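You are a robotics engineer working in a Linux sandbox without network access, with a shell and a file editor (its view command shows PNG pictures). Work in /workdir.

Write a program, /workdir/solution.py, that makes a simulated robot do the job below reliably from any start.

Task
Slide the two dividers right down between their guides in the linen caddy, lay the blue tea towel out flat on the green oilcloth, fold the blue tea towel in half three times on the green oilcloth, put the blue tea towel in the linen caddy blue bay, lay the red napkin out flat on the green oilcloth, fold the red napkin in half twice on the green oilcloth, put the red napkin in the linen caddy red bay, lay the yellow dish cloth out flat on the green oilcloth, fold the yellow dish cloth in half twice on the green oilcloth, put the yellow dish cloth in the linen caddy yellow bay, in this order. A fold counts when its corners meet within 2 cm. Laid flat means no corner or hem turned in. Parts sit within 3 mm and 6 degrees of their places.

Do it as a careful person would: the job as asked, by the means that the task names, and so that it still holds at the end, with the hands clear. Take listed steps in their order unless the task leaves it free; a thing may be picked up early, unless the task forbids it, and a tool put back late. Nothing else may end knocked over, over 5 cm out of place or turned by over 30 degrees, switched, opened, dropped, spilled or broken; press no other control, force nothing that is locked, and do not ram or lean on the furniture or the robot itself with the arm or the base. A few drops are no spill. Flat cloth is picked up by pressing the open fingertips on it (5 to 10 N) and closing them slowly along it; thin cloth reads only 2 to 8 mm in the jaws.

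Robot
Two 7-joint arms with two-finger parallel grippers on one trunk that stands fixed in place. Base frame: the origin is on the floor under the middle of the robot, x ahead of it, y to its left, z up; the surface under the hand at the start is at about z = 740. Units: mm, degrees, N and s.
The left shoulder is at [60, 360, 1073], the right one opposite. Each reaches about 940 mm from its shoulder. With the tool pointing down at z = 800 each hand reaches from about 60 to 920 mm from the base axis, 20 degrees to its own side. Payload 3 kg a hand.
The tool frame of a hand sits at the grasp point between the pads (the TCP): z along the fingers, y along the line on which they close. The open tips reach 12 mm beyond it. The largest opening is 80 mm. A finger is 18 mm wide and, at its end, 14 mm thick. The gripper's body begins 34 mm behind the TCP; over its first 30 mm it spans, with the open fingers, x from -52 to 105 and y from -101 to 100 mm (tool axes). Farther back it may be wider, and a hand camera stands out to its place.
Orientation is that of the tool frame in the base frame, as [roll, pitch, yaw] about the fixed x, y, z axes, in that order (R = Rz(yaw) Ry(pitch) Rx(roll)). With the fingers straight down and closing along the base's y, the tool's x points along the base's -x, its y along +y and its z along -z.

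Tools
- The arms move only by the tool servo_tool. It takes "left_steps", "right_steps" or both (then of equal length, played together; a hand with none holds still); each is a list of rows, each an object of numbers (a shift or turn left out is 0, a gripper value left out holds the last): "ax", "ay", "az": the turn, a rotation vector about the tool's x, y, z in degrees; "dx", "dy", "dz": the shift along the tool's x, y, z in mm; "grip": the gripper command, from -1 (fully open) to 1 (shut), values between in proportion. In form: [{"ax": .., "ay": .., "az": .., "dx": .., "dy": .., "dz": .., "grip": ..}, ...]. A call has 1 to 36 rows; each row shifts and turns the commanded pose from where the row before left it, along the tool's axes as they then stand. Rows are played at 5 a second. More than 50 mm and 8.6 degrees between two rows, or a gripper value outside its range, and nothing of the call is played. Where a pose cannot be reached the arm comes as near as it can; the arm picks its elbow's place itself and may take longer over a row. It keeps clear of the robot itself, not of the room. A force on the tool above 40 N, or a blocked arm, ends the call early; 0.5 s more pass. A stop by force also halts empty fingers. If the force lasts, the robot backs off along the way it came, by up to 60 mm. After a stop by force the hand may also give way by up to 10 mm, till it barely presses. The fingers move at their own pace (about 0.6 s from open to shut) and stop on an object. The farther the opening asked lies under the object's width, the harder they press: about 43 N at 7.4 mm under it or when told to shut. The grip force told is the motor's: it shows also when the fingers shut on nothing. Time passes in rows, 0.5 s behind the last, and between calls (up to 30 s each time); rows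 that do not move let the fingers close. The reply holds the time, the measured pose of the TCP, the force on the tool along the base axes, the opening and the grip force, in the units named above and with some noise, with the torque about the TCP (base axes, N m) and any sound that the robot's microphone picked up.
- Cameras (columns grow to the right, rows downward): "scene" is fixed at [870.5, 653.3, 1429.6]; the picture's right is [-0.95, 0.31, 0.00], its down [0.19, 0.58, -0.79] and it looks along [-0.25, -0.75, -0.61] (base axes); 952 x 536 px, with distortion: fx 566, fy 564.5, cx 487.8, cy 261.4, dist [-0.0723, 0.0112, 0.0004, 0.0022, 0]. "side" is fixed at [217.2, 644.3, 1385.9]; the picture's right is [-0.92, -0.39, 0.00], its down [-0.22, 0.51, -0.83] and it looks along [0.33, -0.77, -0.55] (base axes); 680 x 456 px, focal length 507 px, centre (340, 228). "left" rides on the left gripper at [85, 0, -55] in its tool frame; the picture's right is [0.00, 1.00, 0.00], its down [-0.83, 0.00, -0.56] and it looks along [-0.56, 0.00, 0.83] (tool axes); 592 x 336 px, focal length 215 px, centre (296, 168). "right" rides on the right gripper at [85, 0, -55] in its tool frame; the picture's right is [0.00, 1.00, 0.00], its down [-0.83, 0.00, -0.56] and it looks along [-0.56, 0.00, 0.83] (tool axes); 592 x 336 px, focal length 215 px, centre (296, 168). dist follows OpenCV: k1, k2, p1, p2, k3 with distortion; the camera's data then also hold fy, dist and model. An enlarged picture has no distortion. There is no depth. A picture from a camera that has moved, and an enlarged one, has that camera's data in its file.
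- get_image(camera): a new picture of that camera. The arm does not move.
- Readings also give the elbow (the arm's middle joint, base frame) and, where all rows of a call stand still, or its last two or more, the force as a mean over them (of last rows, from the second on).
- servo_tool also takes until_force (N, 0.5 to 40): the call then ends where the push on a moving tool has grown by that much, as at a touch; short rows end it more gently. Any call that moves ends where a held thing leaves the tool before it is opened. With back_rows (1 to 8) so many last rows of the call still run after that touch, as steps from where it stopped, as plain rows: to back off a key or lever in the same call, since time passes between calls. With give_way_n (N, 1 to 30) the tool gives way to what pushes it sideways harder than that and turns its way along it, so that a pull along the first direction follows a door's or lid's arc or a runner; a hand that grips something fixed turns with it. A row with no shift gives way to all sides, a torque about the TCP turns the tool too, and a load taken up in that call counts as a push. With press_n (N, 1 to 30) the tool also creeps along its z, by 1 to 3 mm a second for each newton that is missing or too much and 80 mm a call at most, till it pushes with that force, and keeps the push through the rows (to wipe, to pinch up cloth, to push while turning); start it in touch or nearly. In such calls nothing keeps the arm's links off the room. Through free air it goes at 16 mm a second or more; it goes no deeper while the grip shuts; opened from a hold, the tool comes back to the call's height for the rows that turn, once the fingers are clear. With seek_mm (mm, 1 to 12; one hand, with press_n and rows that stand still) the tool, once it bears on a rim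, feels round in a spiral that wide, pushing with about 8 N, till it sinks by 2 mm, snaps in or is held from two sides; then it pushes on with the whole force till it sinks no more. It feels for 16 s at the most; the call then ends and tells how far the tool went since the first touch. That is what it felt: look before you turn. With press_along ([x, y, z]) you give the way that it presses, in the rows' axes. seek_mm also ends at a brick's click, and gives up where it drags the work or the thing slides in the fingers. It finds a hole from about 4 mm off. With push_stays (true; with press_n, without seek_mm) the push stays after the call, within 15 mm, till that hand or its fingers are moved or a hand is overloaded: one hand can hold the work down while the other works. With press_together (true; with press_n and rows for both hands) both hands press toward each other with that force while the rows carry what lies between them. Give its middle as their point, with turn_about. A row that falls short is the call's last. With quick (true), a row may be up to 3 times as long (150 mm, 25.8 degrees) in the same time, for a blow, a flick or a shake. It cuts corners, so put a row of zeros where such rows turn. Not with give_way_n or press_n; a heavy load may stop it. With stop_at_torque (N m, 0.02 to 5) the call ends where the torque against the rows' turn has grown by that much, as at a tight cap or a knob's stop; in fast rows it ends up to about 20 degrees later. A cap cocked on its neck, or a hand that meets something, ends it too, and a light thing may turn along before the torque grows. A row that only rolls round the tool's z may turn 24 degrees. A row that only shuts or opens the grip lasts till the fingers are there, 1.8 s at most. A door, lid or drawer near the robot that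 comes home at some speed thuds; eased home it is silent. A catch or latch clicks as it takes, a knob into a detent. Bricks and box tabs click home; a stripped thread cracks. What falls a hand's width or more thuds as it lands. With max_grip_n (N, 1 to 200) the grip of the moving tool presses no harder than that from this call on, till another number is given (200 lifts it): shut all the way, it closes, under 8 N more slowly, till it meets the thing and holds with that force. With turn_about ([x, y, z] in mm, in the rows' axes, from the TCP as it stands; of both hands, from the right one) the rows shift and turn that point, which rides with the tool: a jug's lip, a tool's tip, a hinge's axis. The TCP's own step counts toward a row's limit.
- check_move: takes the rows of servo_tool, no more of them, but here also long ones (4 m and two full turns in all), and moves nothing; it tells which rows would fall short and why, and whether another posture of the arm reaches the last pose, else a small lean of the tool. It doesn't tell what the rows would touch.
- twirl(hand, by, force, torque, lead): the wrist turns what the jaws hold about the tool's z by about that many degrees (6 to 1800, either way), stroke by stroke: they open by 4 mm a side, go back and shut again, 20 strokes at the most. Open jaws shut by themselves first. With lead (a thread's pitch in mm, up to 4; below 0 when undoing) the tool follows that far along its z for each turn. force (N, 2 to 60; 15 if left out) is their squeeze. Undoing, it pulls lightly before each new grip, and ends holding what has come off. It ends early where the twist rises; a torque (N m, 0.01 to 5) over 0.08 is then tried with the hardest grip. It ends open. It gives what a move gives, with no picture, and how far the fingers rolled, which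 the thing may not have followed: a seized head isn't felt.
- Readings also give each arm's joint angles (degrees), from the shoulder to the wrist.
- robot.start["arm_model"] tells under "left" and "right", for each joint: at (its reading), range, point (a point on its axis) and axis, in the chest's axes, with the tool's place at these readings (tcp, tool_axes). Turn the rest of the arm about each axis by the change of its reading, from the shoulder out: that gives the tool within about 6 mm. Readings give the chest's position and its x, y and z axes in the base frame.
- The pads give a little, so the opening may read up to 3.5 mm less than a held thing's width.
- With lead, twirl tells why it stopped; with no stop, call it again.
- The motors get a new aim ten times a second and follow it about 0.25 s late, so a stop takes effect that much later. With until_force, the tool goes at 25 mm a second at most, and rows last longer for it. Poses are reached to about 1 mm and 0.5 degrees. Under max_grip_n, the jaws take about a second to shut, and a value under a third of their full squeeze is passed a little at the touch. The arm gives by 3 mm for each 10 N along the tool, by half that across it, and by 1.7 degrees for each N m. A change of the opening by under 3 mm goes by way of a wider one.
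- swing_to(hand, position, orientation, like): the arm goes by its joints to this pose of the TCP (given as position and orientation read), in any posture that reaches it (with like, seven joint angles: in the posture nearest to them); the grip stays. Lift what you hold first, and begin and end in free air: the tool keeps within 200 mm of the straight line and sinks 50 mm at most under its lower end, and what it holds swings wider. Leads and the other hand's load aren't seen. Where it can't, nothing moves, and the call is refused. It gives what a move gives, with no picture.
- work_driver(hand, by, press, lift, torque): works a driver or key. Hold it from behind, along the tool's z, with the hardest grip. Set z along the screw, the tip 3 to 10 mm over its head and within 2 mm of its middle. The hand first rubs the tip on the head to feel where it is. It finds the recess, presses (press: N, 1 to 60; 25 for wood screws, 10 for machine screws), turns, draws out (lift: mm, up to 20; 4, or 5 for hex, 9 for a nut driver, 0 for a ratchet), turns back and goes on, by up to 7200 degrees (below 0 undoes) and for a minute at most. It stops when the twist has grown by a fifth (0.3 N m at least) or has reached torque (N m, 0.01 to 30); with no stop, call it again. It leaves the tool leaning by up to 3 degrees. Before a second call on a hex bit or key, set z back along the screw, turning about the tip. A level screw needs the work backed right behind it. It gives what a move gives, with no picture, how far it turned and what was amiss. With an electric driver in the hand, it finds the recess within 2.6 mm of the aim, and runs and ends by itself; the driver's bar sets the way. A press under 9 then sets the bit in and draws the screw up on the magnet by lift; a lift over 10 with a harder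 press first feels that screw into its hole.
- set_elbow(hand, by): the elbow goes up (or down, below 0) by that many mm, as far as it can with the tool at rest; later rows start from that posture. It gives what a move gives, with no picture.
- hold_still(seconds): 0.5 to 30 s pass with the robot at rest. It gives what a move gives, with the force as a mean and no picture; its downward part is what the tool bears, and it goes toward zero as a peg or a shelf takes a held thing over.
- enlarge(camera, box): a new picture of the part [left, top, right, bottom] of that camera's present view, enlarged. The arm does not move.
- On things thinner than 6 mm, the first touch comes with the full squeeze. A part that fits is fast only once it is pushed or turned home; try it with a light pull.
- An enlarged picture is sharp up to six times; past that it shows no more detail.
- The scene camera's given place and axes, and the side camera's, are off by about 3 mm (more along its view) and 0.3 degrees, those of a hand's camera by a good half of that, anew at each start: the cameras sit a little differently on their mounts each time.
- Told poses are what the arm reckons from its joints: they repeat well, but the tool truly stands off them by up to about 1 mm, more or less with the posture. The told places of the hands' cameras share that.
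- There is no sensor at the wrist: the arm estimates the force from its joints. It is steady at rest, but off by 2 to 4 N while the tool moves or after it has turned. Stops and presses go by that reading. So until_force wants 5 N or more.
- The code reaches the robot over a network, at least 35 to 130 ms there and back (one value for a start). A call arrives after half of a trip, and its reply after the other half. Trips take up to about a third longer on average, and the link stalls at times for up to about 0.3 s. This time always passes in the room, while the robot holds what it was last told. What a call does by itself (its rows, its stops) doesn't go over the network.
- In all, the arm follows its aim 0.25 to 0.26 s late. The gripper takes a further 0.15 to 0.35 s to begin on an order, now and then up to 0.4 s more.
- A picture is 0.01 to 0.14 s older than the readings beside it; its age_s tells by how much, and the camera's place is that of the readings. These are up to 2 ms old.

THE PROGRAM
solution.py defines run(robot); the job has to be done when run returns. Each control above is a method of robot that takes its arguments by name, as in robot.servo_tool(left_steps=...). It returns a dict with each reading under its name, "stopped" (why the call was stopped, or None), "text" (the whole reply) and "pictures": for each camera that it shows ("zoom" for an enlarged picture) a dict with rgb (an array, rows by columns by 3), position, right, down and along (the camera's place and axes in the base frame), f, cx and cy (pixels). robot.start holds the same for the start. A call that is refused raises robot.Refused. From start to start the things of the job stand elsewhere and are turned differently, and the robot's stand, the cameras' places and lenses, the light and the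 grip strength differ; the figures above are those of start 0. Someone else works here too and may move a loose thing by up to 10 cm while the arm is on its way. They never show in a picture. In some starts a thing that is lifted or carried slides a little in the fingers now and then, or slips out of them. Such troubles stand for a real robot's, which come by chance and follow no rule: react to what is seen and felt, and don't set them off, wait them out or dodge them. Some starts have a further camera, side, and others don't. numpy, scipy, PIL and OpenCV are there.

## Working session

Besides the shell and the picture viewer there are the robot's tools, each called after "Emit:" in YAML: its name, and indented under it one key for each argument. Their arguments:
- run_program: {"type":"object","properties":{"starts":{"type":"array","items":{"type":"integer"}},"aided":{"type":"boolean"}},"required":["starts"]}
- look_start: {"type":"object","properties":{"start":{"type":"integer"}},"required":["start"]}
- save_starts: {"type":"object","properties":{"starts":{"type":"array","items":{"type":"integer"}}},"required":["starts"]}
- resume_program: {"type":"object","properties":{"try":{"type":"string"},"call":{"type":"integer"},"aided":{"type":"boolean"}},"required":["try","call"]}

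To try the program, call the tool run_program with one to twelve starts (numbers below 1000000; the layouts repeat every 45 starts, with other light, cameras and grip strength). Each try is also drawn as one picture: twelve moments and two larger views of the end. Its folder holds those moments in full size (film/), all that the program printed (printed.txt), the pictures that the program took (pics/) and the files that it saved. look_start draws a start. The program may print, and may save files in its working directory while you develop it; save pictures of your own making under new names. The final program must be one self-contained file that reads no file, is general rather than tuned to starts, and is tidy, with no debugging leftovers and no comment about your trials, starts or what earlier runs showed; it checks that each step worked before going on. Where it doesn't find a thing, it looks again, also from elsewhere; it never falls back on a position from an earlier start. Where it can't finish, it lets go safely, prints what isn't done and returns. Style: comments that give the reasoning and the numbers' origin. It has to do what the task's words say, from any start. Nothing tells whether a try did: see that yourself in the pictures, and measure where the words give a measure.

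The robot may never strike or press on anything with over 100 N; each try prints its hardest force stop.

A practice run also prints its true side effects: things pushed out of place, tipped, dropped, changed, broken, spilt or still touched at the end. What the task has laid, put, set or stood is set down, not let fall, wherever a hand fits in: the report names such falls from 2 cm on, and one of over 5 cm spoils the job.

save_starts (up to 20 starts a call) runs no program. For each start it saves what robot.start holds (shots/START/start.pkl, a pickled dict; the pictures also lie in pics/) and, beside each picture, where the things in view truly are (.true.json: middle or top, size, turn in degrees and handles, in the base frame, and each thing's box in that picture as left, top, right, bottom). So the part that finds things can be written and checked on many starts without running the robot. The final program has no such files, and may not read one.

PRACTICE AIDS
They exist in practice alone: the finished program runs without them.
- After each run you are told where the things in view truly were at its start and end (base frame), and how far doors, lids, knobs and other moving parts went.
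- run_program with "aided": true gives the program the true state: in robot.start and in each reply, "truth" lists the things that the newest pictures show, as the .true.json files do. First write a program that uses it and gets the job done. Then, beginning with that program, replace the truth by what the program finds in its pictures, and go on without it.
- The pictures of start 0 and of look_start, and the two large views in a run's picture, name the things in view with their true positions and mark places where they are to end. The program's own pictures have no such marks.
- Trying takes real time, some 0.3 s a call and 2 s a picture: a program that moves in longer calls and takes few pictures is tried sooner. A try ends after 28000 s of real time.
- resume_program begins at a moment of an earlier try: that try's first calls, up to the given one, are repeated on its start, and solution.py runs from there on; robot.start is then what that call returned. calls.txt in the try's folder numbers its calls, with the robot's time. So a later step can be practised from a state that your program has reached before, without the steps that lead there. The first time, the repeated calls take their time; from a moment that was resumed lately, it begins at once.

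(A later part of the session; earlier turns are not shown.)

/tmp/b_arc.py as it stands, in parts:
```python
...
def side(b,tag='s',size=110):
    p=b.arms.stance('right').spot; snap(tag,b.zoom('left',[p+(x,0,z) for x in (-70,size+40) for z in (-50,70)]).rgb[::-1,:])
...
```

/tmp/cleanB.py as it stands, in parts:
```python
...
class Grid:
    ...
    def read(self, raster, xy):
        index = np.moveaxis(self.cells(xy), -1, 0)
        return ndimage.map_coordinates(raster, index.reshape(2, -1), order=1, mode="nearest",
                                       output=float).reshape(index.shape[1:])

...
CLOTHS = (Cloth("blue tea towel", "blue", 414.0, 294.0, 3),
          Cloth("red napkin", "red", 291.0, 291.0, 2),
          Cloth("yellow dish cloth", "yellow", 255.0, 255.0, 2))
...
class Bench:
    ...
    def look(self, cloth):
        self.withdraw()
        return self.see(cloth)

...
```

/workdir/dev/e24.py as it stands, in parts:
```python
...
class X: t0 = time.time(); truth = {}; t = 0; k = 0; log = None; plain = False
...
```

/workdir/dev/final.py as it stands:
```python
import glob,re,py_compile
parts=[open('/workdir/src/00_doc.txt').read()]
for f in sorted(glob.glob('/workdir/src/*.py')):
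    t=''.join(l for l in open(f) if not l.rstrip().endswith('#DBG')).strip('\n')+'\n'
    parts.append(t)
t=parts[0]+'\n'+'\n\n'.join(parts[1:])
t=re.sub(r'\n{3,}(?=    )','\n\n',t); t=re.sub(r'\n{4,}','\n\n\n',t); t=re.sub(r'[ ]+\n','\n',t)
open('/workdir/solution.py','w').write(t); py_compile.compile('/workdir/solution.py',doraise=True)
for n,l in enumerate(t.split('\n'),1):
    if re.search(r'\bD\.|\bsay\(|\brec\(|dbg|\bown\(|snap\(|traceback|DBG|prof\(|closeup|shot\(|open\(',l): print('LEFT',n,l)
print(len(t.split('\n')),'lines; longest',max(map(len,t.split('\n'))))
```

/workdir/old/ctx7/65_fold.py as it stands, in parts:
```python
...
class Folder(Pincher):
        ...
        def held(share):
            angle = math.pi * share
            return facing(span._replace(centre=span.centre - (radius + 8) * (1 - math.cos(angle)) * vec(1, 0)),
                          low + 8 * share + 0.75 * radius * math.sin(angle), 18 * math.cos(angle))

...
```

```bash
cd /workdir && python3 dev/final.py && for d in runs/078_start*; do echo "== $d"; grep -E "PASS|flat|clamp|brush|before|stroke|EVEN|REDO|STOP|CRASH" $d/log.txt | cut -c1-170 | tail -12; ls $d/s??.png 2>/dev/null | wc -l; done; cat dev/e24.py; cat /tmp/cfg1.py
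```

```text
2449 lines; longest 144
== runs/078_start117
[t=42 r=104] STOP stopped in row 4 (left hand): the force on the tool passed its limit at 40 N (the readings [365. 211. 754.] [ 549. -462. 1136.]
[t=187 r=393] flat
[t=245 r=517] clamp 2 16.0 True 2.1
[t=255 r=538] EVEN True err 10 top 13 [[2, -1, 3], [2, -2, 4], [2, 2, 5], [-6, 2, 8]] [ 3. -2.  2.  3.] [4. 1. 0. 3.] [0, 0]
[t=255 r=538] PASS 1 i38
[t=415 r=959] STOP stopped in row 6 (right hand): the force on the tool passed its limit at 40 N (the reading [ 548.  239. 1136.] [ 383. -256.  754.]
[t=420 r=972] STOP stopped in row 5 (right hand): the force on the tool passed its limit at 40 N (the reading [ 548.  239. 1136.] [ 383. -256.  754.]
[t=422 r=976] STOP stopped in row 2 (right hand): the force on the tool passed its limit at 40 N (the reading [ 548.  239. 1136.] [ 383. -256.  754.]
[t=422 r=977] STOP stopped in row 1 (right hand): the force on the tool passed its limit at 40 N (the reading [ 548.  239. 1135.] [ 384. -256.  754.]
[t=436 r=999] STOP stopped in row 10 (right hand): the force on the tool passed its limit at 40 N (the readin [ 547.  239. 1136.] [ 388. -254.  754.]
[t=451 r=1024] STOP stopped in row 1 (right hand): the force on the tool passed its limit at 40 N (the reading [ 547.  238. 1136.] [ 351. -284.  753.]
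[t=511 r=1117] flat
1
== runs/078_start200
[t=32 r=76] PASS 0 i38
[t=146 r=347] flat
[t=206 r=481] clamp 2 16.0 True 2.2
[t=215 r=507] brush pin [-23.  21.] [ 71. -83.]
[t=215 r=507]   before err 13 top 30 [[-4, 0, 1], [-2, -4, 6], [8, 4, 1], [-2, 0, 1]] [701, 730]
[t=215 r=507]   stroke right 42 [0. 0.] 76 64
[t=228 r=541] EVEN True err 12 top 18 [[-4, -1, 1], [-1, -3, 4], [7, 4, 1], [-3, 0, 1]] [-2.  7. -5.  2.] [7. 2. 3. 3.] [0, 0]
[t=228 r=541] PASS 1 i56
[t=239 r=570] STOP stopped in row 1 (right hand): the held thing left the tool; the commanded pose is now the [ 598.  291. 1135.] [525. -52. 777.]
[t=284 r=697] STOP stopped in row 4 (left hand): the held thing left the tool; the commanded pose is now the  [513. -72. 814.] [ 598. -407. 1139.]
2
== runs/078_start201
[t=32 r=80] PASS 0 i56
[t=208 r=520] STOP stopped in row 2 (right hand): the force on the tool passed its limit at 40 N (the reading [ 546.  290. 1136.] [ 384. -214.  753.]
[t=233 r=567] flat
[t=286 r=682] clamp 2 16.0 True 2.6
[t=295 r=705] brush plain [24. 27.] [74. 83.]
[t=295 r=705]   before err 23 top 23 [[4, -3, 6], [7, 0, 6], [-16, 0, 23], [5, 4, 9]] [188, 128]
[t=295 r=705]   stroke left -42 [ 0. -0.] 75 0
[t=301 r=717] EVEN True err 15 top 21 [[2, -4, 6], [5, -1, 6], [-10, 2, 21], [3, 4, 5]] [-0. -4.  2. -2.] [3. 5. 1. 1.] [15, 97]
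[t=301 r=717] PASS 1 i38
2
== runs/078_start202
[t=32 r=87] PASS 0 i38
[t=169 r=427] STOP stopped in row 5 (right hand): the force on the tool passed its limit at 40 N (the reading [580.  -3. 755.] [ 431. -172.  752.]
[t=237 r=582] flat
[t=295 r=711] clamp 2 16.0 True 2.3
[t=302 r=737] EVEN True err 18 top 15 [[6, -2, 1], [-1, -2, 3], [6, 4, 4], [-12, 1, 15]] [8. 1. 2. 0.] [3. 4. 1. 2.] [0, 0]
[t=302 r=737] PASS 1 i56
1
== runs/078_start203
[t=32 r=80] PASS 0 i56
[t=95 r=235] STOP stopped in row 2 (right hand): the force on the tool passed its limit at 40 N (the reading [ 417. -106.  754.] [ 398. -258.  754.]
[t=203 r=480] flat
[t=259 r=607] clamp 2 16.0 True 2.3
[t=268 r=632] EVEN True err 11 top 13 [[3, -4, 2], [-1, 1, 12], [-4, 5, 12], [3, -2, 1]] [ 2. -0.  1.  2.] [2. 3. 1. 3.] [0, 0]
[t=268 r=632] PASS 1 i38
[t=379 r=916] flat
[t=433 r=1039] clamp 2 16.0 True 2.3
[t=442 r=1063] EVEN True err 11 top 14 [[2, -2, 1], [1, -3, 2], [2, 1, 2], [-6, 5, 2]] [ 6.  1. -0.  1.] [2. 5. 2. 1.] [0, 0]
[t=442 r=1063] PASS 2 i56
2
== runs/078_start204
[t=30 r=76] PASS 0 i38
[t=107 r=283] STOP stopped in row 3 (left hand): the force on the tool passed its limit at 40 N (the readings [557.  36. 752.] [ 494. -186.  754.]
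[t=128 r=351] STOP stopped in row 6 (left hand): the force on the tool passed its limit at 40 N (the readings [664.  93. 752.] [ 665. -308.  757.]
[t=179 r=473] STOP stopped in row 3 (right hand): the force on the tool passed its limit at 40 N (the reading [536.  20. 754.] [ 579. -197.  752.]
[t=245 r=670] STOP stopped in row 7 (left hand): the force on the tool passed its limit at 40 N (the readings [565.   4. 873.] [ 564. -208.  874.]
0
== runs/078_start205
[t=34 r=84] PASS 0 i56
[t=61 r=128] STOP stopped in row 3 (left hand): the force on the tool passed its limit at 40 N (the readings [ 501. -201.  752.] [ 596. -411. 1136.]
[t=280 r=583] flat
[t=339 r=736] clamp 2 16.0 True 2.8
[t=349 r=763] brush pin [10.  8.] [84. 78.]
[t=349 r=763]   before err 11 top 26 [[-4, 4, 1], [5, 1, 1], [3, -5, 26], [-3, 1, 1]] [247, 430]
[t=349 r=763]   stroke left -46 [ 0. -0.] 76 26
[t=363 r=798] EVEN True err 16 top 17 [[-8, 1, 1], [8, 0, 1], [6, 0, 16], [-7, -2, 1]] [0. 5. 4. 4.] [7. 3. 3. 4.] [0, 0]
[t=363 r=798] PASS 1 i38
[t=490 r=1087] flat
2
== runs/078_start207
[t=36 r=104] PASS 0 i56
[t=221 r=520] flat
[t=278 r=653] clamp 2 16.0 True 2.3
[t=288 r=678] EVEN True err 11 top 14 [[4, 0, 2], [2, -4, 5], [0, 2, 11], [-6, 2, 12]] [-5. -4.  4. -3.] [4. 2. 3. 2.] [0, 0]
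[t=288 r=678] PASS 1 i38
[t=441 r=1099] flat
1
== runs/078_start208
[t=35 r=88] PASS 0 i38
[t=49 r=115] STOP stopped in row 8 (left hand): the force on the tool passed its limit at 40 N (the readings [382. 208. 755.] [ 548. -457. 1136.]
[t=189 r=526] STOP stopped in row 10 (right hand): the force on the tool passed its limit at 40 N (the readin [ 507. -103.  754.] [ 537. -333.  753.]
[t=213 r=602] STOP stopped in row 5 (right hand): the force on the tool passed its limit at 40 N (the reading [389. -37. 754.] [ 383. -231.  754.]
[t=215 r=609] STOP stopped in row 2 (right hand): the force on the tool passed its limit at 40 N (the reading [389. -38. 754.] [ 384. -231.  754.]
[t=344 r=977] STOP stopped in row 4 (left hand): the force on the tool passed its limit at 40 N (the readings [621. -10. 752.] [ 621. -273.  756.]
0
== runs/078_start209
[t=38 r=111] PASS 0 i56
[t=51 r=131] STOP stopped in row 3 (left hand): the force on the tool passed its limit at 40 N (the readings [376. 214. 755.] [ 549. -358. 1136.]
0
== runs/078_start210
[t=44 r=112] PASS 0 i38
[t=348 r=1010] flat
0
== runs/078_start211
[t=35 r=87] PASS 0 i56
[t=89 r=259] STOP stopped in row 3 (left hand): the force on the tool passed its limit at 40 N (the readings [605.   2. 752.] [ 605. -294.  755.]
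[t=188 r=486] flat
[t=242 r=617] clamp 2 16.0 True 2.3
[t=252 r=642] EVEN True err 16 top 18 [[4, 4, 12], [-9, 4, 13], [5, -2, 2], [0, -6, 8]] [ 8.  5. -0. -3.] [4. 7. 2. 2.] [65, 0]
[t=252 r=642] PASS 1 i38
[t=286 r=756] STOP stopped in row 4 (right hand): the held thing left the tool; the commanded pose is now the [ 545.  240. 1138.] [488. -37. 803.]
1


# ----- practice only: with the true state given, one cloth's last fold is practised
import os, re, time, traceback
_whole_job = run
class Cut(BaseException): pass
class X: t0 = time.time(); truth = {}; t = 0; k = 0; log = None; plain = False
def say(*a):
    X.log = X.log or open('log.txt', 'w', buffering=1); print(f'[t={X.t:.0f} r={time.time()-X.t0:.0f}]', *a, file=X.log)
def own(cloth):
    t = X.truth.get(cloth.name); c = np.array(t['own_corners']); e = max(dist(a[:2], b[:2]) for a in c for b in c)
    return f"err {e:.0f} top {t['top_z']-740:.0f} " + str(np.round(c - [*c[:, :2].mean(0), 740]).astype(int).tolist())
def shot(sight, tag):
    X.k += 1; c = sight.grid.cells(sight.ring.mean(0)).astype(int); ims = []
    for p in sight.plans:
        p = np.pad(p, ((110, 110), (110, 110), (0, 0)))[c[0]:c[0] + 220, c[1]:c[1] + 220]; ims.append(np.clip(p * 1.4, 0, 255).astype(np.uint8)[::-1, ::-1, ::-1])
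    im = np.hstack(ims).copy(); cv2.putText(im, tag, (3, 14), 0, 0.5, (255, 255, 255), 1); cv2.imwrite(f's{X.k:02d}.png', im)
def practise(robot):
    X.t0 = time.time(); start = int((re.findall(r'start(\d+)', os.getcwd()) or [0])[-1]); call = Arms.call
    def note(reply):
        for t in reply.get('truth') or []: X.truth[t['name']] = t
    def logged(self, tool, **k):
        reply = call(self, tool, **k); note(reply); X.t = reply.get('time_s', X.t)
        if reply.get('stopped') and 'as much as' not in reply['stopped']: say('STOP', reply['stopped'][:90], np.round(reply['left_position']), np.round(reply['right_position']))
        if time.time() - X.t0 > REAL: raise Cut()
        return reply
    Arms.call = logged; note(robot.start)
    b = Bench(robot); a = b.arms; b.find_oilcloth(); a.move({'left': b.aside('left')}); b.find_bays()
    t = X.truth.get('divider stand'); b.stand = np.array((t.get('centre') or t['top'])[:2]) if t else b.middle + (290, -100); say('stand', b.stand, b.middle)
    sp = Spreader(b)
    for _ in range(3):
        try:
            s = b.look(CLOTHS[0])
            if s is None: break
            c = s.grid.xy[np.unravel_index(ndimage.distance_transform_edt(s.mask).argmax(), s.mask.shape)]
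            a.move({'left': b.aside('left')}); st = Stance(at(c, 758)); g = {'right': Grasp(st, 80, 0, 0)}; sp.approach(g, 80); sp.close(g, 80, 8)
            q = b.bays['yellow'].centre; E = lambda z: {'right': eased_reach('right', Stance(at(q, z)))}; a.move({'right': eased_reach('right', st.level(1100))}, E(1100), E(850), speed=300); a.grip(['right'], [80])
        except Trouble as e: say('STASH', e); a.grip(HANDS, [80])
    class Tried(Folder):
        def clamp(self, y, layers, overhang):
            ok = super().clamp(y, layers, overhang); say('clamp', layers, overhang, ok, self.arms.gap('right')); return ok
        def smooth(self, cloth, sight):
            self.cloth = cloth; return super().smooth(cloth, sight)
        def brush(self, sight, p, q, thickness=LAYER):
            say('brush', 'plain' if X.plain else 'pin', np.round(p - sight.ring.mean(0)), np.round(q - sight.ring.mean(0))); shot(sight, f"{start} {X.tag} {own(self.cloth)[:7]} {'plain' if X.plain else 'pin'}")
            say('  before', own(self.cloth), [len(x) for x in sight.seams()]); super().brush(sight, p, q, thickness)
        def stroke(self, hand, p, stance, sense, reach, onward, thickness):
            say('  stroke', hand, round(stance.yaw), stance.lean, round(reach), round(onward))
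            if not X.plain: return super().stroke(hand, p, stance, sense, reach, onward, thickness)
            inner = inner_way(stance, sense); shut = skimming(Stance(at(p + 14 * inner, TOUCH), stance.yaw, stance.lean), 0, 7.5)
            over = {hand: eased_reach(hand, shut.level(self.bench.CRUISE - 30)), OTHER[hand]: self.bench.aside(OTHER[hand])}; end = eased_reach(hand, shut.moved(-inner * (reach + onward + 14)))
            self.arms.follow(self.arms.route([(over, 550), ({hand: shut.moved(UP * 25)}, 300), ({hand: shut}, 80), ({hand: end}, 80), ({hand: end.moved(UP * 60)}, 250)]), 0)
        def even(self, cloth, sight, size, last):
            ok = super().even(cloth, sight, size, last); F = Frame(sight.ring)
            say('EVEN' if last else 'half', ok, own(cloth), np.round(F.lengths - np.tile(size, 2)), np.round(F.missing(F.corners)), [len(x) for x in sight.seams()])
            if last: shot(sight, f"{start} {X.tag} {own(cloth)[:7]} END {ok}")
            return ok or not last
    for turn in range(9):
        cloth = configure(start, turn, Tried); say('PASS', turn, X.tag)
        try: sight = Spreader(b).lay_flat(cloth)
        except Trouble as e: say('GIVEUP', e); return
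        say('flat'); f = Tried(b)
        try: f.fold(cloth, sight)
        except MISHAPS as e: say('REDO', e if isinstance(e, Trouble) else traceback.format_exc()); f.let_go(cloth)
def run(robot):
    if 'truth' not in robot.start: return _whole_job(robot)
    try: practise(robot)
    except Cut: say('CUT')
    except Exception: say('CRASH', traceback.format_exc())
REAL = 1120
def configure(start, turn, T):
    inset = (38, 56)[(start + turn) % 2]; X.plain = start % 3 == 0
    T.PAGE_INSET = dict(T.PAGE_INSET, red=inset); X.tag = f'i{inset}'
    return CLOTHS[1]
```

```bash
cd /workdir && python3 - <<'E'
import glob, cv2, numpy as np
ims=[cv2.resize(cv2.imread(f),(440,220)) for f in sorted(glob.glob('runs/078_start*/s??.png'))]
while len(ims)%3: ims.append(np.zeros_like(ims[0]))
cv2.imwrite('/tmp/m78.png',np.vstack([np.hstack(ims[i:i+3]) for i in range(0,len(ims),3)]))
E
grep -n "class Folder" solution.py; sed -n "$(grep -n 'class Folder' solution.py | cut -d: -f1),\$p" solution.py | head -420
```

```text
2093:class Folder(Pincher):
class Folder(Pincher):
    """The first fold is made by pinching its crease and lifting till the halves hang side by side:
    so they come out even by themselves. Such a pinch loses the lower layers of a folded cloth, so
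    for the last fold one end is slid over the table's edge, clamped flat and turned like a page."""

    # Hems stand out over the table's edge by about a pad's length; from 24 mm on, they droop.
    OVERHANG = 19.0
    # The same for a page turn, where a hem that droops would be clamped double. The napkin is the limpest.
    PAGE_OVERHANG = {"blue": 19.0, "red": 16.0, "yellow": 18.0}
    # How far from its loose corners a page is held.
    PAGE_INSET = {"blue": 42.0, "red": 42.0, "yellow": 42.0}
    # The jaws read less than this if they have missed some of 2, 4 or 8 layers.
    LEAST = {2: 1.9, 4: 2.8, 8: 4.6}
    # A turned page is let go so far before its place: what the jaws held, and its bend round them.
    SHORT = {"blue": 37.0, "red": 39.0, "yellow": 41.0}
    # How far from its corners a bundle is held: a third of its side keeps them together, and it hangs straight.
    INSET = {"blue": 52.0, "red": 48.0, "yellow": 46.0}

    def __init__(self, bench):
        super().__init__(bench)
        self.over_caddy = False             # whether a mishap may have left the cloth in there

    # ----- the first fold

    def crease(self, frame, sides, jaws):
        """The best way to pinch the line from the middle of one of these sides to the opposite one.
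        Upright fingers slip least, so they lean only as far as the wrists need room."""
        found = []
        for side, splay in itertools.product(sides, (-12, -7, 0, 4, 7, 10, 14)):
            ends = [frame.along(k, [0.5])[0] - frame.normals[k] * 17 for k in (side, (side + 2) % 4)]
            for left, right in (ends, ends[::-1]):
                span = Span((left + right) / 2, wrap(heading(left - right), 90), dist(left, right), splay)
                stances = each(facing(span, TOUCH), lambda stance: skimming(stance, jaws, LAYER))
                room = room_between(stances)
                if room > 5 and all(self.bench.fits(hand, stance) for hand, stance in stances.items()):
                    found.append((min(room, 12) - 0.7 * abs(splay) - 0.05 * abs(span.line - 90), span, stances))
        if not found:
            raise Trouble("the crease is out of reach")
        return max(found, key=lambda way: way[0])[1:]

    def take_up(self, stances, jaws):
        grasps = each(stances, lambda stance: Grasp(stance, jaws, 0, 0))
        self.swoop(stances, jaws)
        self.close(grasps, jaws, 10)
        if not all(map(self.holding, stances)):
            self.undo(grasps, jaws)
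            return False
        return True

    def draw_on(self, span, hanging, end):
        """Lifts what the hands hold, lowers its hems behind the table's edge and trails it on
        till its middle lies at `end`."""
        top = TOUCH + hanging + 22
        self.arms.glide(facing(span, top), 0.8 + hanging / 200)
        square = span._replace(line=90.0)
        legs = self.over_edge(lambda x, z, back: facing(square._replace(centre=vec(x, end[1])), z, back), top, TOUCH + 34, hanging, 18)
        brink, back = vec(self.bench.table_edge - 28, end[1]), -legs.pop(0)[0]["right"].lean[0]
        self.arms.trace(lambda share: facing(span._replace(centre=span.centre + (brink - span.centre) * share,
                                                           line=span.line + (90 - span.line) * share), top, back * share),
                        1.5 + abs(90 - span.line) / 60)
        legs.append((facing(square._replace(centre=end + (hanging / 2, 0)), TOUCH + 18, 18), 130))
        self.arms.follow(self.arms.route(legs))
        if not all(map(self.holding, HANDS)):
            raise Trouble("the cloth slipped out")

    def halve(self, cloth, frame):
        """Halves the cloth's length, and leaves it with its hems on the near side. For a cloth that
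        takes three folds, the crease that is still held is then carried back onto the hems."""
        jaws = 46
        sides = [k for k in (FAR, LEFT) if frame.lengths[k] > 0.85 * cloth.length]
        span, stances = self.crease(frame, sides, jaws)
        if not self.take_up(stances, jaws):
            return False
        hanging, middle = cloth.length / 2 - (jaws / 2 - 5), self.bench.middle - (10, 0)
        self.draw_on(span, hanging, middle)
        if cloth.folds == 3:
            self.carry_over(HANDS, vec(middle[0] - hanging / 2 + 24, 0), 2)
        else:
            self.arms.grip(HANDS, [60])
            self.arms.move(each(self.arms.stances(), lambda stance: stance.moved(UP * 60)), speed=150)
        return True

    # ----- the last fold

    @staticmethod
    def tipped(hand, tips, pitch, splay=0.0):
        """A hand with the middle between its finger tips here, its jaws along x and its camera outward."""
        return Stance(tips, -90 * SIDE[hand], (pitch, splay)).drawn_back(12)

    def at_brink(self, y, x, z, gap=80.0):
        """The right hand with its lower finger tip x and z from the table's edge. At a steeper pitch
        than 21 degrees, its body would meet the plate on which the arms stand."""
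        rise = toward(21) * gap / 2
        return self.tipped("right", vec(self.bench.table_edge + x + rise[0], y, TABLE + z + rise[1]), 21)

    def lane(self, y, aside):
        """The least y, from this one on, for the middle of a stack that is to be clamped so far `aside`
        from it: close to its own shoulder, the right arm cannot fold up far enough."""
        while span_of("right", self.at_brink(y + aside, -25, -13).drawn_back(25)) < FOLDED - 10:
            y += 5
        return y

    def slide(self, frame, goal, turn, layers):
        """Presses both finger tips on the stack, turns it and takes its middle to the goal; all layers
        follow. The ends of a strip lag least if the tips stand wide apart along it."""
        strip = frame.lengths.max() > 1.7 * frame.lengths.min()
        jaws = 80.0 if strip else min(80.0, frame.lengths.min() - 42)
        easy = heading(outward("right", frame.centre)) + 35 - turn / 2
        yaw = wrap(heading(frame.normals[frame.lengths.argmin()]) + 90, easy, 180 if strip else 90)

        def touching(share):
            stance = Stance(at(frame.centre + (goal - frame.centre) * share, TOUCH), yaw + turn * share)
            return skimming(eased_reach("right", stance), jaws, 0.75 * layers * LAYER)

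        start = touching(0)
        self.arms.follow(self.arms.route([({"right": start.moved(UP * 90), "left": self.bench.aside("left")}, 550),
                                          ({"right": start.moved(UP * 30)}, 300), ({"right": start}, 80)]), jaws)
        self.bear_down({"right": start}, jaws, 7)
        depth = UP * (self.arms.stance("right").spot[2] - start.spot[2] - GIVE * 7)
        shares = eased(np.linspace(0, 1, 4 + int(max(abs(turn) / 12, dist(goal, frame.centre) / 28)))[1:])
        self.arms.follow({"right": [touching(share).moved(depth) for share in np.r_[shares, 1]]}, jaws)

    def present(self, cloth, sight, side, inset, layers, overhang):
        """Brings one side of the stack out over the table's edge. Returns that side's length, the y of a
        hold that is `inset` from its left corner, and the way from there to the opposite side."""
        # A limp stack lags behind the turning fingers by up to 10 degrees, so it is looked at and turned again.
        for turns_left in (2, 1, 0):
            frame = Frame(sight.ring)
            across = frame.along((side + 2) % 4, [0.5])[0] - frame.along(side, [0.5])[0]
            # The longer sides tell its direction best.
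            turn = wrap(-heading(across * np.linalg.norm(across) - frame.normals[side] * frame.lengths[side] ** 2), 30)
            if abs(turn) < 4 or not turns_left:
                break
            # It turns where its corners sweep clear of the table's edge, the stand and the other cloths.
            pivot = vec(self.bench.middle[0] - 30, self.lane(self.bench.middle[1] - 5, frame.lengths[side] / 2 - inset))
            self.slide(frame, pivot, turn, layers)
            sight, side = self.bring_in(cloth), NEAR
        share = inset / frame.lengths[NEAR]
        hold = frame.along(NEAR, [share])[0]
        hold -= frame.normals[NEAR] * min(frame.missing([hold])[0], 8)
        shift = vec(self.bench.table_edge - overhang - hold[0], self.lane(hold[1], 0) - hold[1])
        self.slide(frame, frame.centre + shift, 0, layers)
        reach = frame.along(FAR, [1 - share])[0] - hold
        return frame.lengths[NEAR], hold[1] + shift[1], reach

    def clamp(self, y, layers, overhang):
        """The lower finger goes down beside the table's edge and lifts the overhanging hems on its
        pad; then the upper one comes down on them. Nothing buckles, so no layer shifts."""
        high, entry = 6 + layers, self.at_brink(y, -overhang - 6, -13)
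        legs = [(self.arms.stance("right").moved(UP * 45), 200), (eased_reach("right", entry.drawn_back(60), 10), 400),
                (entry.drawn_back(25), 120), (entry, 100)]
        legs += [(self.at_brink(y, x, z), 40) for x, z in ((9 - overhang, -13), (-5, 1), (0, high))]
        self.arms.follow(self.arms.route([({"right": stance}, speed) for stance, speed in legs]), 80)
        gaps = [66, 54, 42, 30, 20, 10, 0, 0, 0]
        self.arms.follow({"right": [self.at_brink(y, 0, high, gap + 8) for gap in gaps]}, gaps)
        if self.arms.gap("right") > self.LEAST[layers]:
            return True
        self.arms.grip(["right"], [60])
        self.arms.move({"right": self.arms.stance("right").moved(vec(-15, 0, 45))}, speed=150)
        return False

    def carry_over(self, hands, landing, layers):
        """Carries the held end over to the other one, on a way flatter than a circle so that the lower
        half stays down. `landing` is the x at which the finger tips let go, and their shift in y."""
        held = self.arms.stances(hands)
        tips = each(held, lambda stance: stance.carry([0, 0, 12]))
        shift = at(landing, TABLE + 14 + 2 * layers * LAYER) - tips["right"] * (1, 0, 1)
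        way = np.sign(shift[0])

        def turning(share):
            arc = shift * (1 - math.cos(math.pi * share)) / 2 + UP * 0.35 * np.linalg.norm(shift) * math.sin(math.pi * share)
            pitch = np.interp(share, (0, 0.6, 1), (held["right"].lean[0], 15 * way, -12 * way))
            return {hand: eased_reach(hand, self.tipped(hand, tips[hand] + arc, pitch, held[hand].lean[1])) for hand in hands}

        self.arms.trace(turning, 2.6)
        if not all(map(self.holding, hands)):
            raise Trouble("the cloth slipped out")
        # The leading finger gives way, and the other sweeps the end down.
        sweep = ((6, 1), (14, 3), (22, 4), (26, 4), (40, 2), (54, 2), (58, 30), (58, 60))
        self.arms.follow({hand: [eased_reach(hand, self.arms.stance(hand).moved(vec(way * x, 0, z))) for x, z in sweep] for hand in hands},
                         [14, 30, 44, 50, 50, 50, 50, 50])

    def turn_page(self, cloth, sight, side, layers, overhang):
        """Corners farther than 110 mm from the hold flop over, and loose ones much sooner; so the
        hand holds 42 mm from those."""
        _, y, reach = self.present(cloth, sight, side, self.PAGE_INSET[cloth.colour], layers, overhang)
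        if not self.clamp(y, layers, overhang):
            return False
        self.carry_over(["right"], reach + (self.bench.table_edge - overhang - self.SHORT[cloth.colour], 2), layers)
        return True

    def bring_in(self, cloth):
        """Slides a stack that stands out over the table's edge back to where all of it is seen."""
        sight = self.bench.look(cloth)
        if sight and sight.ring[:, 0].min() < self.bench.table_edge + 7:
            start = skimming(eased_reach("left", Stance(at(sight.grid.xy[sight.mask].mean(0), TOUCH), -90)), 50, LAYER)
            self.arms.move({"left": start.moved(UP * 90), "right": self.bench.aside("right")}, {"left": start.moved(UP * 35)}, gap=50)
            self.arms.feel("left", start, 6)
            self.arms.glide({"left": self.arms.stance("left").moved(vec(70, 0, -1.5))}, 1.0)
            sight = self.bench.look(cloth)
        if sight is None:
            raise Trouble(f"the {cloth.name} was lost from sight")
        return sight

    def smooth(self, cloth, sight):
        """A limp page may land with a corner turned back or rucked. That is stroked out toward the
        corner at which it belongs, from behind its innermost hem. Returns the sight of the bundle."""
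        for _ in range(3):
            if self.sleek(sight):
                break
            frame, seams = Frame(sight.ring), np.vstack(sight.seams())
            on_right = ((seams - frame.centre) @ frame.normals[RIGHT] > 20).sum()
            corner = frame.corners[0 if on_right > 0.15 * len(seams) else 1]
            way = unit(corner - frame.centre)
            depths, asides = ((corner - seams) @ np.array([way, left_of(way)]).T).T
            depth = np.clip(np.percentile(np.r_[depths[np.abs(asides) < 30], 0], 99) + 10, 65, 130)
            self.brush(sight, corner - way * depth, corner + way * 10, 3 * LAYER)
            sight = self.bring_in(cloth)
        return sight

    @staticmethod
    def sleek(sight):
        """One camera alone may look under a hem that stands up; 50 cells are 15 mm of seam."""
        return min(map(len, sight.seams())) < 50

    def even(self, cloth, sight, size, last):
        """A layer that has landed askew makes the outline larger than it should be, or wider at one
        end, by about half of what its corners are apart."""
        frame = Frame(sight.ring)
        excess = frame.lengths - np.tile(size, 2)
        if not last:
            return (excess < ((14, 9, 14, 9) if cloth.folds == 2 else (16, 14, 16, 14))).all()
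        if cloth.folds == 2:
            return (excess < 12).all() and frame.missing(frame.corners[:2]).max() < 12 and self.sleek(sight)
        # The corners of eight layers stand up at the far left, which lengthens that side by some 20 mm.
        return (excess < (20, 38, 20, 20)).all() and excess[FAR] - excess[NEAR] < 11 and excess[LEFT] - excess[RIGHT] < 25

    def fold(self, cloth, sight):
        """Makes all folds; the bundle ends with its corners at the far left."""
        layers, overhang = 2 ** (cloth.folds - 1), self.PAGE_OVERHANG[cloth.colour]
        for last, side in ((False, None), (True, RIGHT)):
            for miss in range(3):
                done = (self.turn_page(cloth, sight, side, layers, overhang + 2 * miss) if last
                        else self.halve(cloth, Frame(sight.ring)))
                sight, side = self.bring_in(cloth), NEAR
                if done:
                    break
            size = vec(cloth.length / layers, cloth.width / 2) if last else vec(cloth.width, cloth.length / layers)
            flaw = f"a fold of the {cloth.name} came out uneven"
            if not 0.8 < sight.area / size.prod() < 1.28:
                raise Trouble(flaw)
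            if last and cloth.folds == 2:
                sight = self.smooth(cloth, sight)
            if not self.even(cloth, sight, size, last) and not self.bench.overlook(flaw):
                raise Trouble(flaw)

    # ----- putting away

    def lay_in(self, cloth, length, aside):
        """Sets the hanging bundle's crease down at the far end of its bay, and lays the rest back from
        there. The hand holds it so far `aside` from its middle."""
        bay, way, room = self.bench.bays[cloth.colour]
        first = min(room / 2 - 4, length / 2 + 20)
        last, low = first - length + 38, FLOOR + 24 + 2 ** cloth.folds
        high, top = self.bench.HIGH_EDGE + length + 10, FLOOR + length - 12

        def placed(along, z):
            return eased_reach("right", Stance(at(bay + way * along + left_of(way) * aside, z + 12), 90))

        self.arms.glide({"right": eased_reach("right", Stance(at(self.arms.stance("right").xy + (95, 0), high + 12), 90))}, 1.6)
        # The bundle ends 68 mm over the table, so that the left camera sees it some 80 mm farther
        # right than it is. Layers that the clamp has missed hang lower and show farther left.
        hem = self.arms.stance("right").spot[1] + self.INSET[cloth.colour]
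        sight = self.bench.see(cloth, ["left"])
        if sight and sight.ring[:, 1].max() > hem - 50:
            raise Trouble("the bundle fell open")
        self.over_caddy = True
        self.arms.glide({"right": placed(first - 15, high + 10)}, 2.0)
        # The hanging bundle is 35 to 45 mm thick; it goes to the bay's end only below the rim.
        for along, z in ((first - 15, top + 32), (first, top + 8)):
            self.arms.glide({"right": placed(along, z)}, 0.6)

        def laying(share):
            cos, sin = toward(90 * share)
            return {"right": placed(first + (last - first) * sin, low + (top - low) * cos * (1 - 0.6 * sin * cos))}

        self.arms.trace(laying, 1.8)
        if not self.holding("right"):
            raise Trouble("the cloth slipped out")
        # The finger on the upper layers must not push them back as it opens.
        sweep = ((4, 0), (9, 0), (13, 0), (16, 0), (19, 4), (19, 20), (25, 45), (25, 80))
        self.arms.follow({"right": [placed(last - x, low + z) for x, z in sweep]}, [14, 24, 30, 30, 30, 30, 30, 30])

    def stow(self, cloth, sight):
        """Takes the bundle by its hems, close to the corners so as to keep those together, and lays it in its bay."""
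        layers, side, inset = 2 ** cloth.folds, LEFT, self.INSET[cloth.colour]
        for miss in range(3):
            # The outline is that of the upper layers, which lean out over the lowest ones.
            overhang = self.OVERHANG + {4: 2, 8: 11}[layers] + 3 * miss
            width, y, reach = self.present(cloth, sight, side, inset, layers, overhang)
            if self.clamp(y, layers, overhang):
                self.lay_in(cloth, reach[0], width / 2 - inset)
                astray = self.bench.astray_in_caddy(cloth)[1].sum()
                # A neat bundle may stand out over the paint by a strip of 10 by 150 mm.
                if astray > 2500:
                    raise Trouble(f"the {cloth.name} hangs out of its bay")
                return
            sight, side = self.bring_in(cloth), NEAR
        raise Trouble(f"the {cloth.name} could not be taken by all its layers")


# ---------------------------------------------------------------------------------------------
# The job
# ---------------------------------------------------------------------------------------------

def put_away(bench, cloth):
    """Lays one cloth flat, folds it and stows it; whatever spoils a fold starts it over. One pass takes
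    some 350 s. After six times that, a small flaw no longer holds up the rest of the job."""
    spreader = Spreader(bench)
    bench.patient_till = bench.arms.state["time_s"] + 2100
    for _ in range(12):
        sight, folder = spreader.lay_flat(cloth), Folder(bench)
        print(f"The {cloth.name} lies flat.")
        try:
            folder.fold(cloth, sight)
            print(f"The {cloth.name} is folded.")
            bench.find_bays([cloth.colour])
            folder.stow(cloth, folder.bring_in(cloth))
            print(f"The {cloth.name} is in its bay.")
            return
        except MISHAPS as trouble:
            print(f"Starting the {cloth.name} over: {trouble}.")
            folder.let_go(cloth)
            if folder.over_caddy:
                spreader.rescue(cloth)
    raise Trouble(f"the {cloth.name} could not be folded neatly")


def run(robot):
    bench = Bench(robot)
    undone = ["fitting the dividers"] + [f"folding and stowing the {cloth.name}" for cloth in CLOTHS]
    try:
        bench.find_oilcloth()
        bench.arms.move({"left": bench.aside("left")})
        bench.find_bays()
        Fitter(bench).fit_both()
        print("Both dividers are in.")
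        for cloth in CLOTHS:
            undone.pop(0)
            put_away(bench, cloth)
    except MISHAPS as trouble:
        print(f"Giving up: {trouble}. Not done: {', '.join(undone)}.")
    # Every step sets down what it holds before it gives up, so the hands only have to go clear.
    if bench.bays:
        with contextlib.suppress(Trouble):
            bench.withdraw()
```

View /tmp/m78.png

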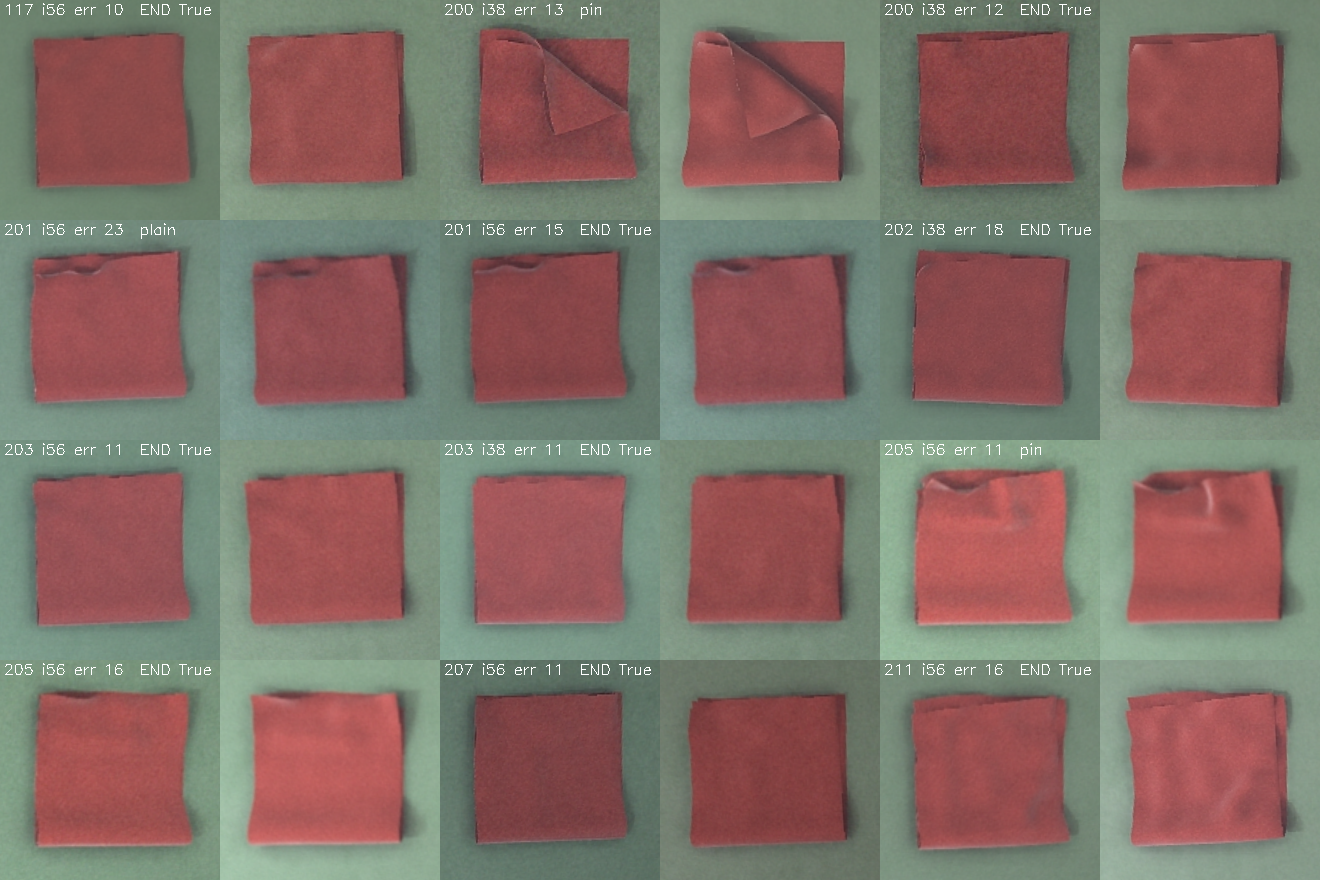

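```bash
cd /workdir && python3 - <<'E'
import glob
f=[p for p in glob.glob('src/*.py') if 'PAGE_INSET = ' in open(p).read()][0]
s=open(f).read()
a='''    # How far from its loose corners a page is held.
    PAGE_INSET = {"blue": 42.0, "red": 42.0, "yellow": 42.0}'''
b='''    # How far from its loose corners a page is held: about a third of its side.
    PAGE_INSET = {"blue": 42.0, "red": 48.0, "yellow": 42.0}'''
assert a in s; s=s.replace(a,b)
a='''so the
        hand holds 42 mm from those."""'''
assert a in s; s=s.replace(a,'''so the
        hand holds nearer to those."""''')
open(f,'w').write(s)
e=open('dev/e24.py').read()
e=e.replace("    for _ in range(3):\n        try:\n            s = b.look(CLOTHS[0])","    for _ in range(3 if configure(start, 0, None) is not CLOTHS[0] else 0):\n        try:\n            s = b.look(CLOTHS[0])")
open('dev/e25.py','w').write(e)
open('/tmp/cfg2.py','w').write('''REAL = 1020
def configure(start, turn, T):
    X.plain = False; X.tag = 'B'
    return CLOTHS[0] if start in (201, 208, 211) else CLOTHS[2]
''')
E
python3 dev/final.py && cp solution.py /tmp/cleanB.py && cp solution.py old/final_B.py && cat /tmp/cleanB.py dev/e25.py /tmp/cfg2.py > solution.py && python3 -c "import ast;ast.parse(open('solution.py').read())" && grep -c "is not CLOTHS\[0\]" solution.py
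```

```text
2449 lines; longest 144
1
```

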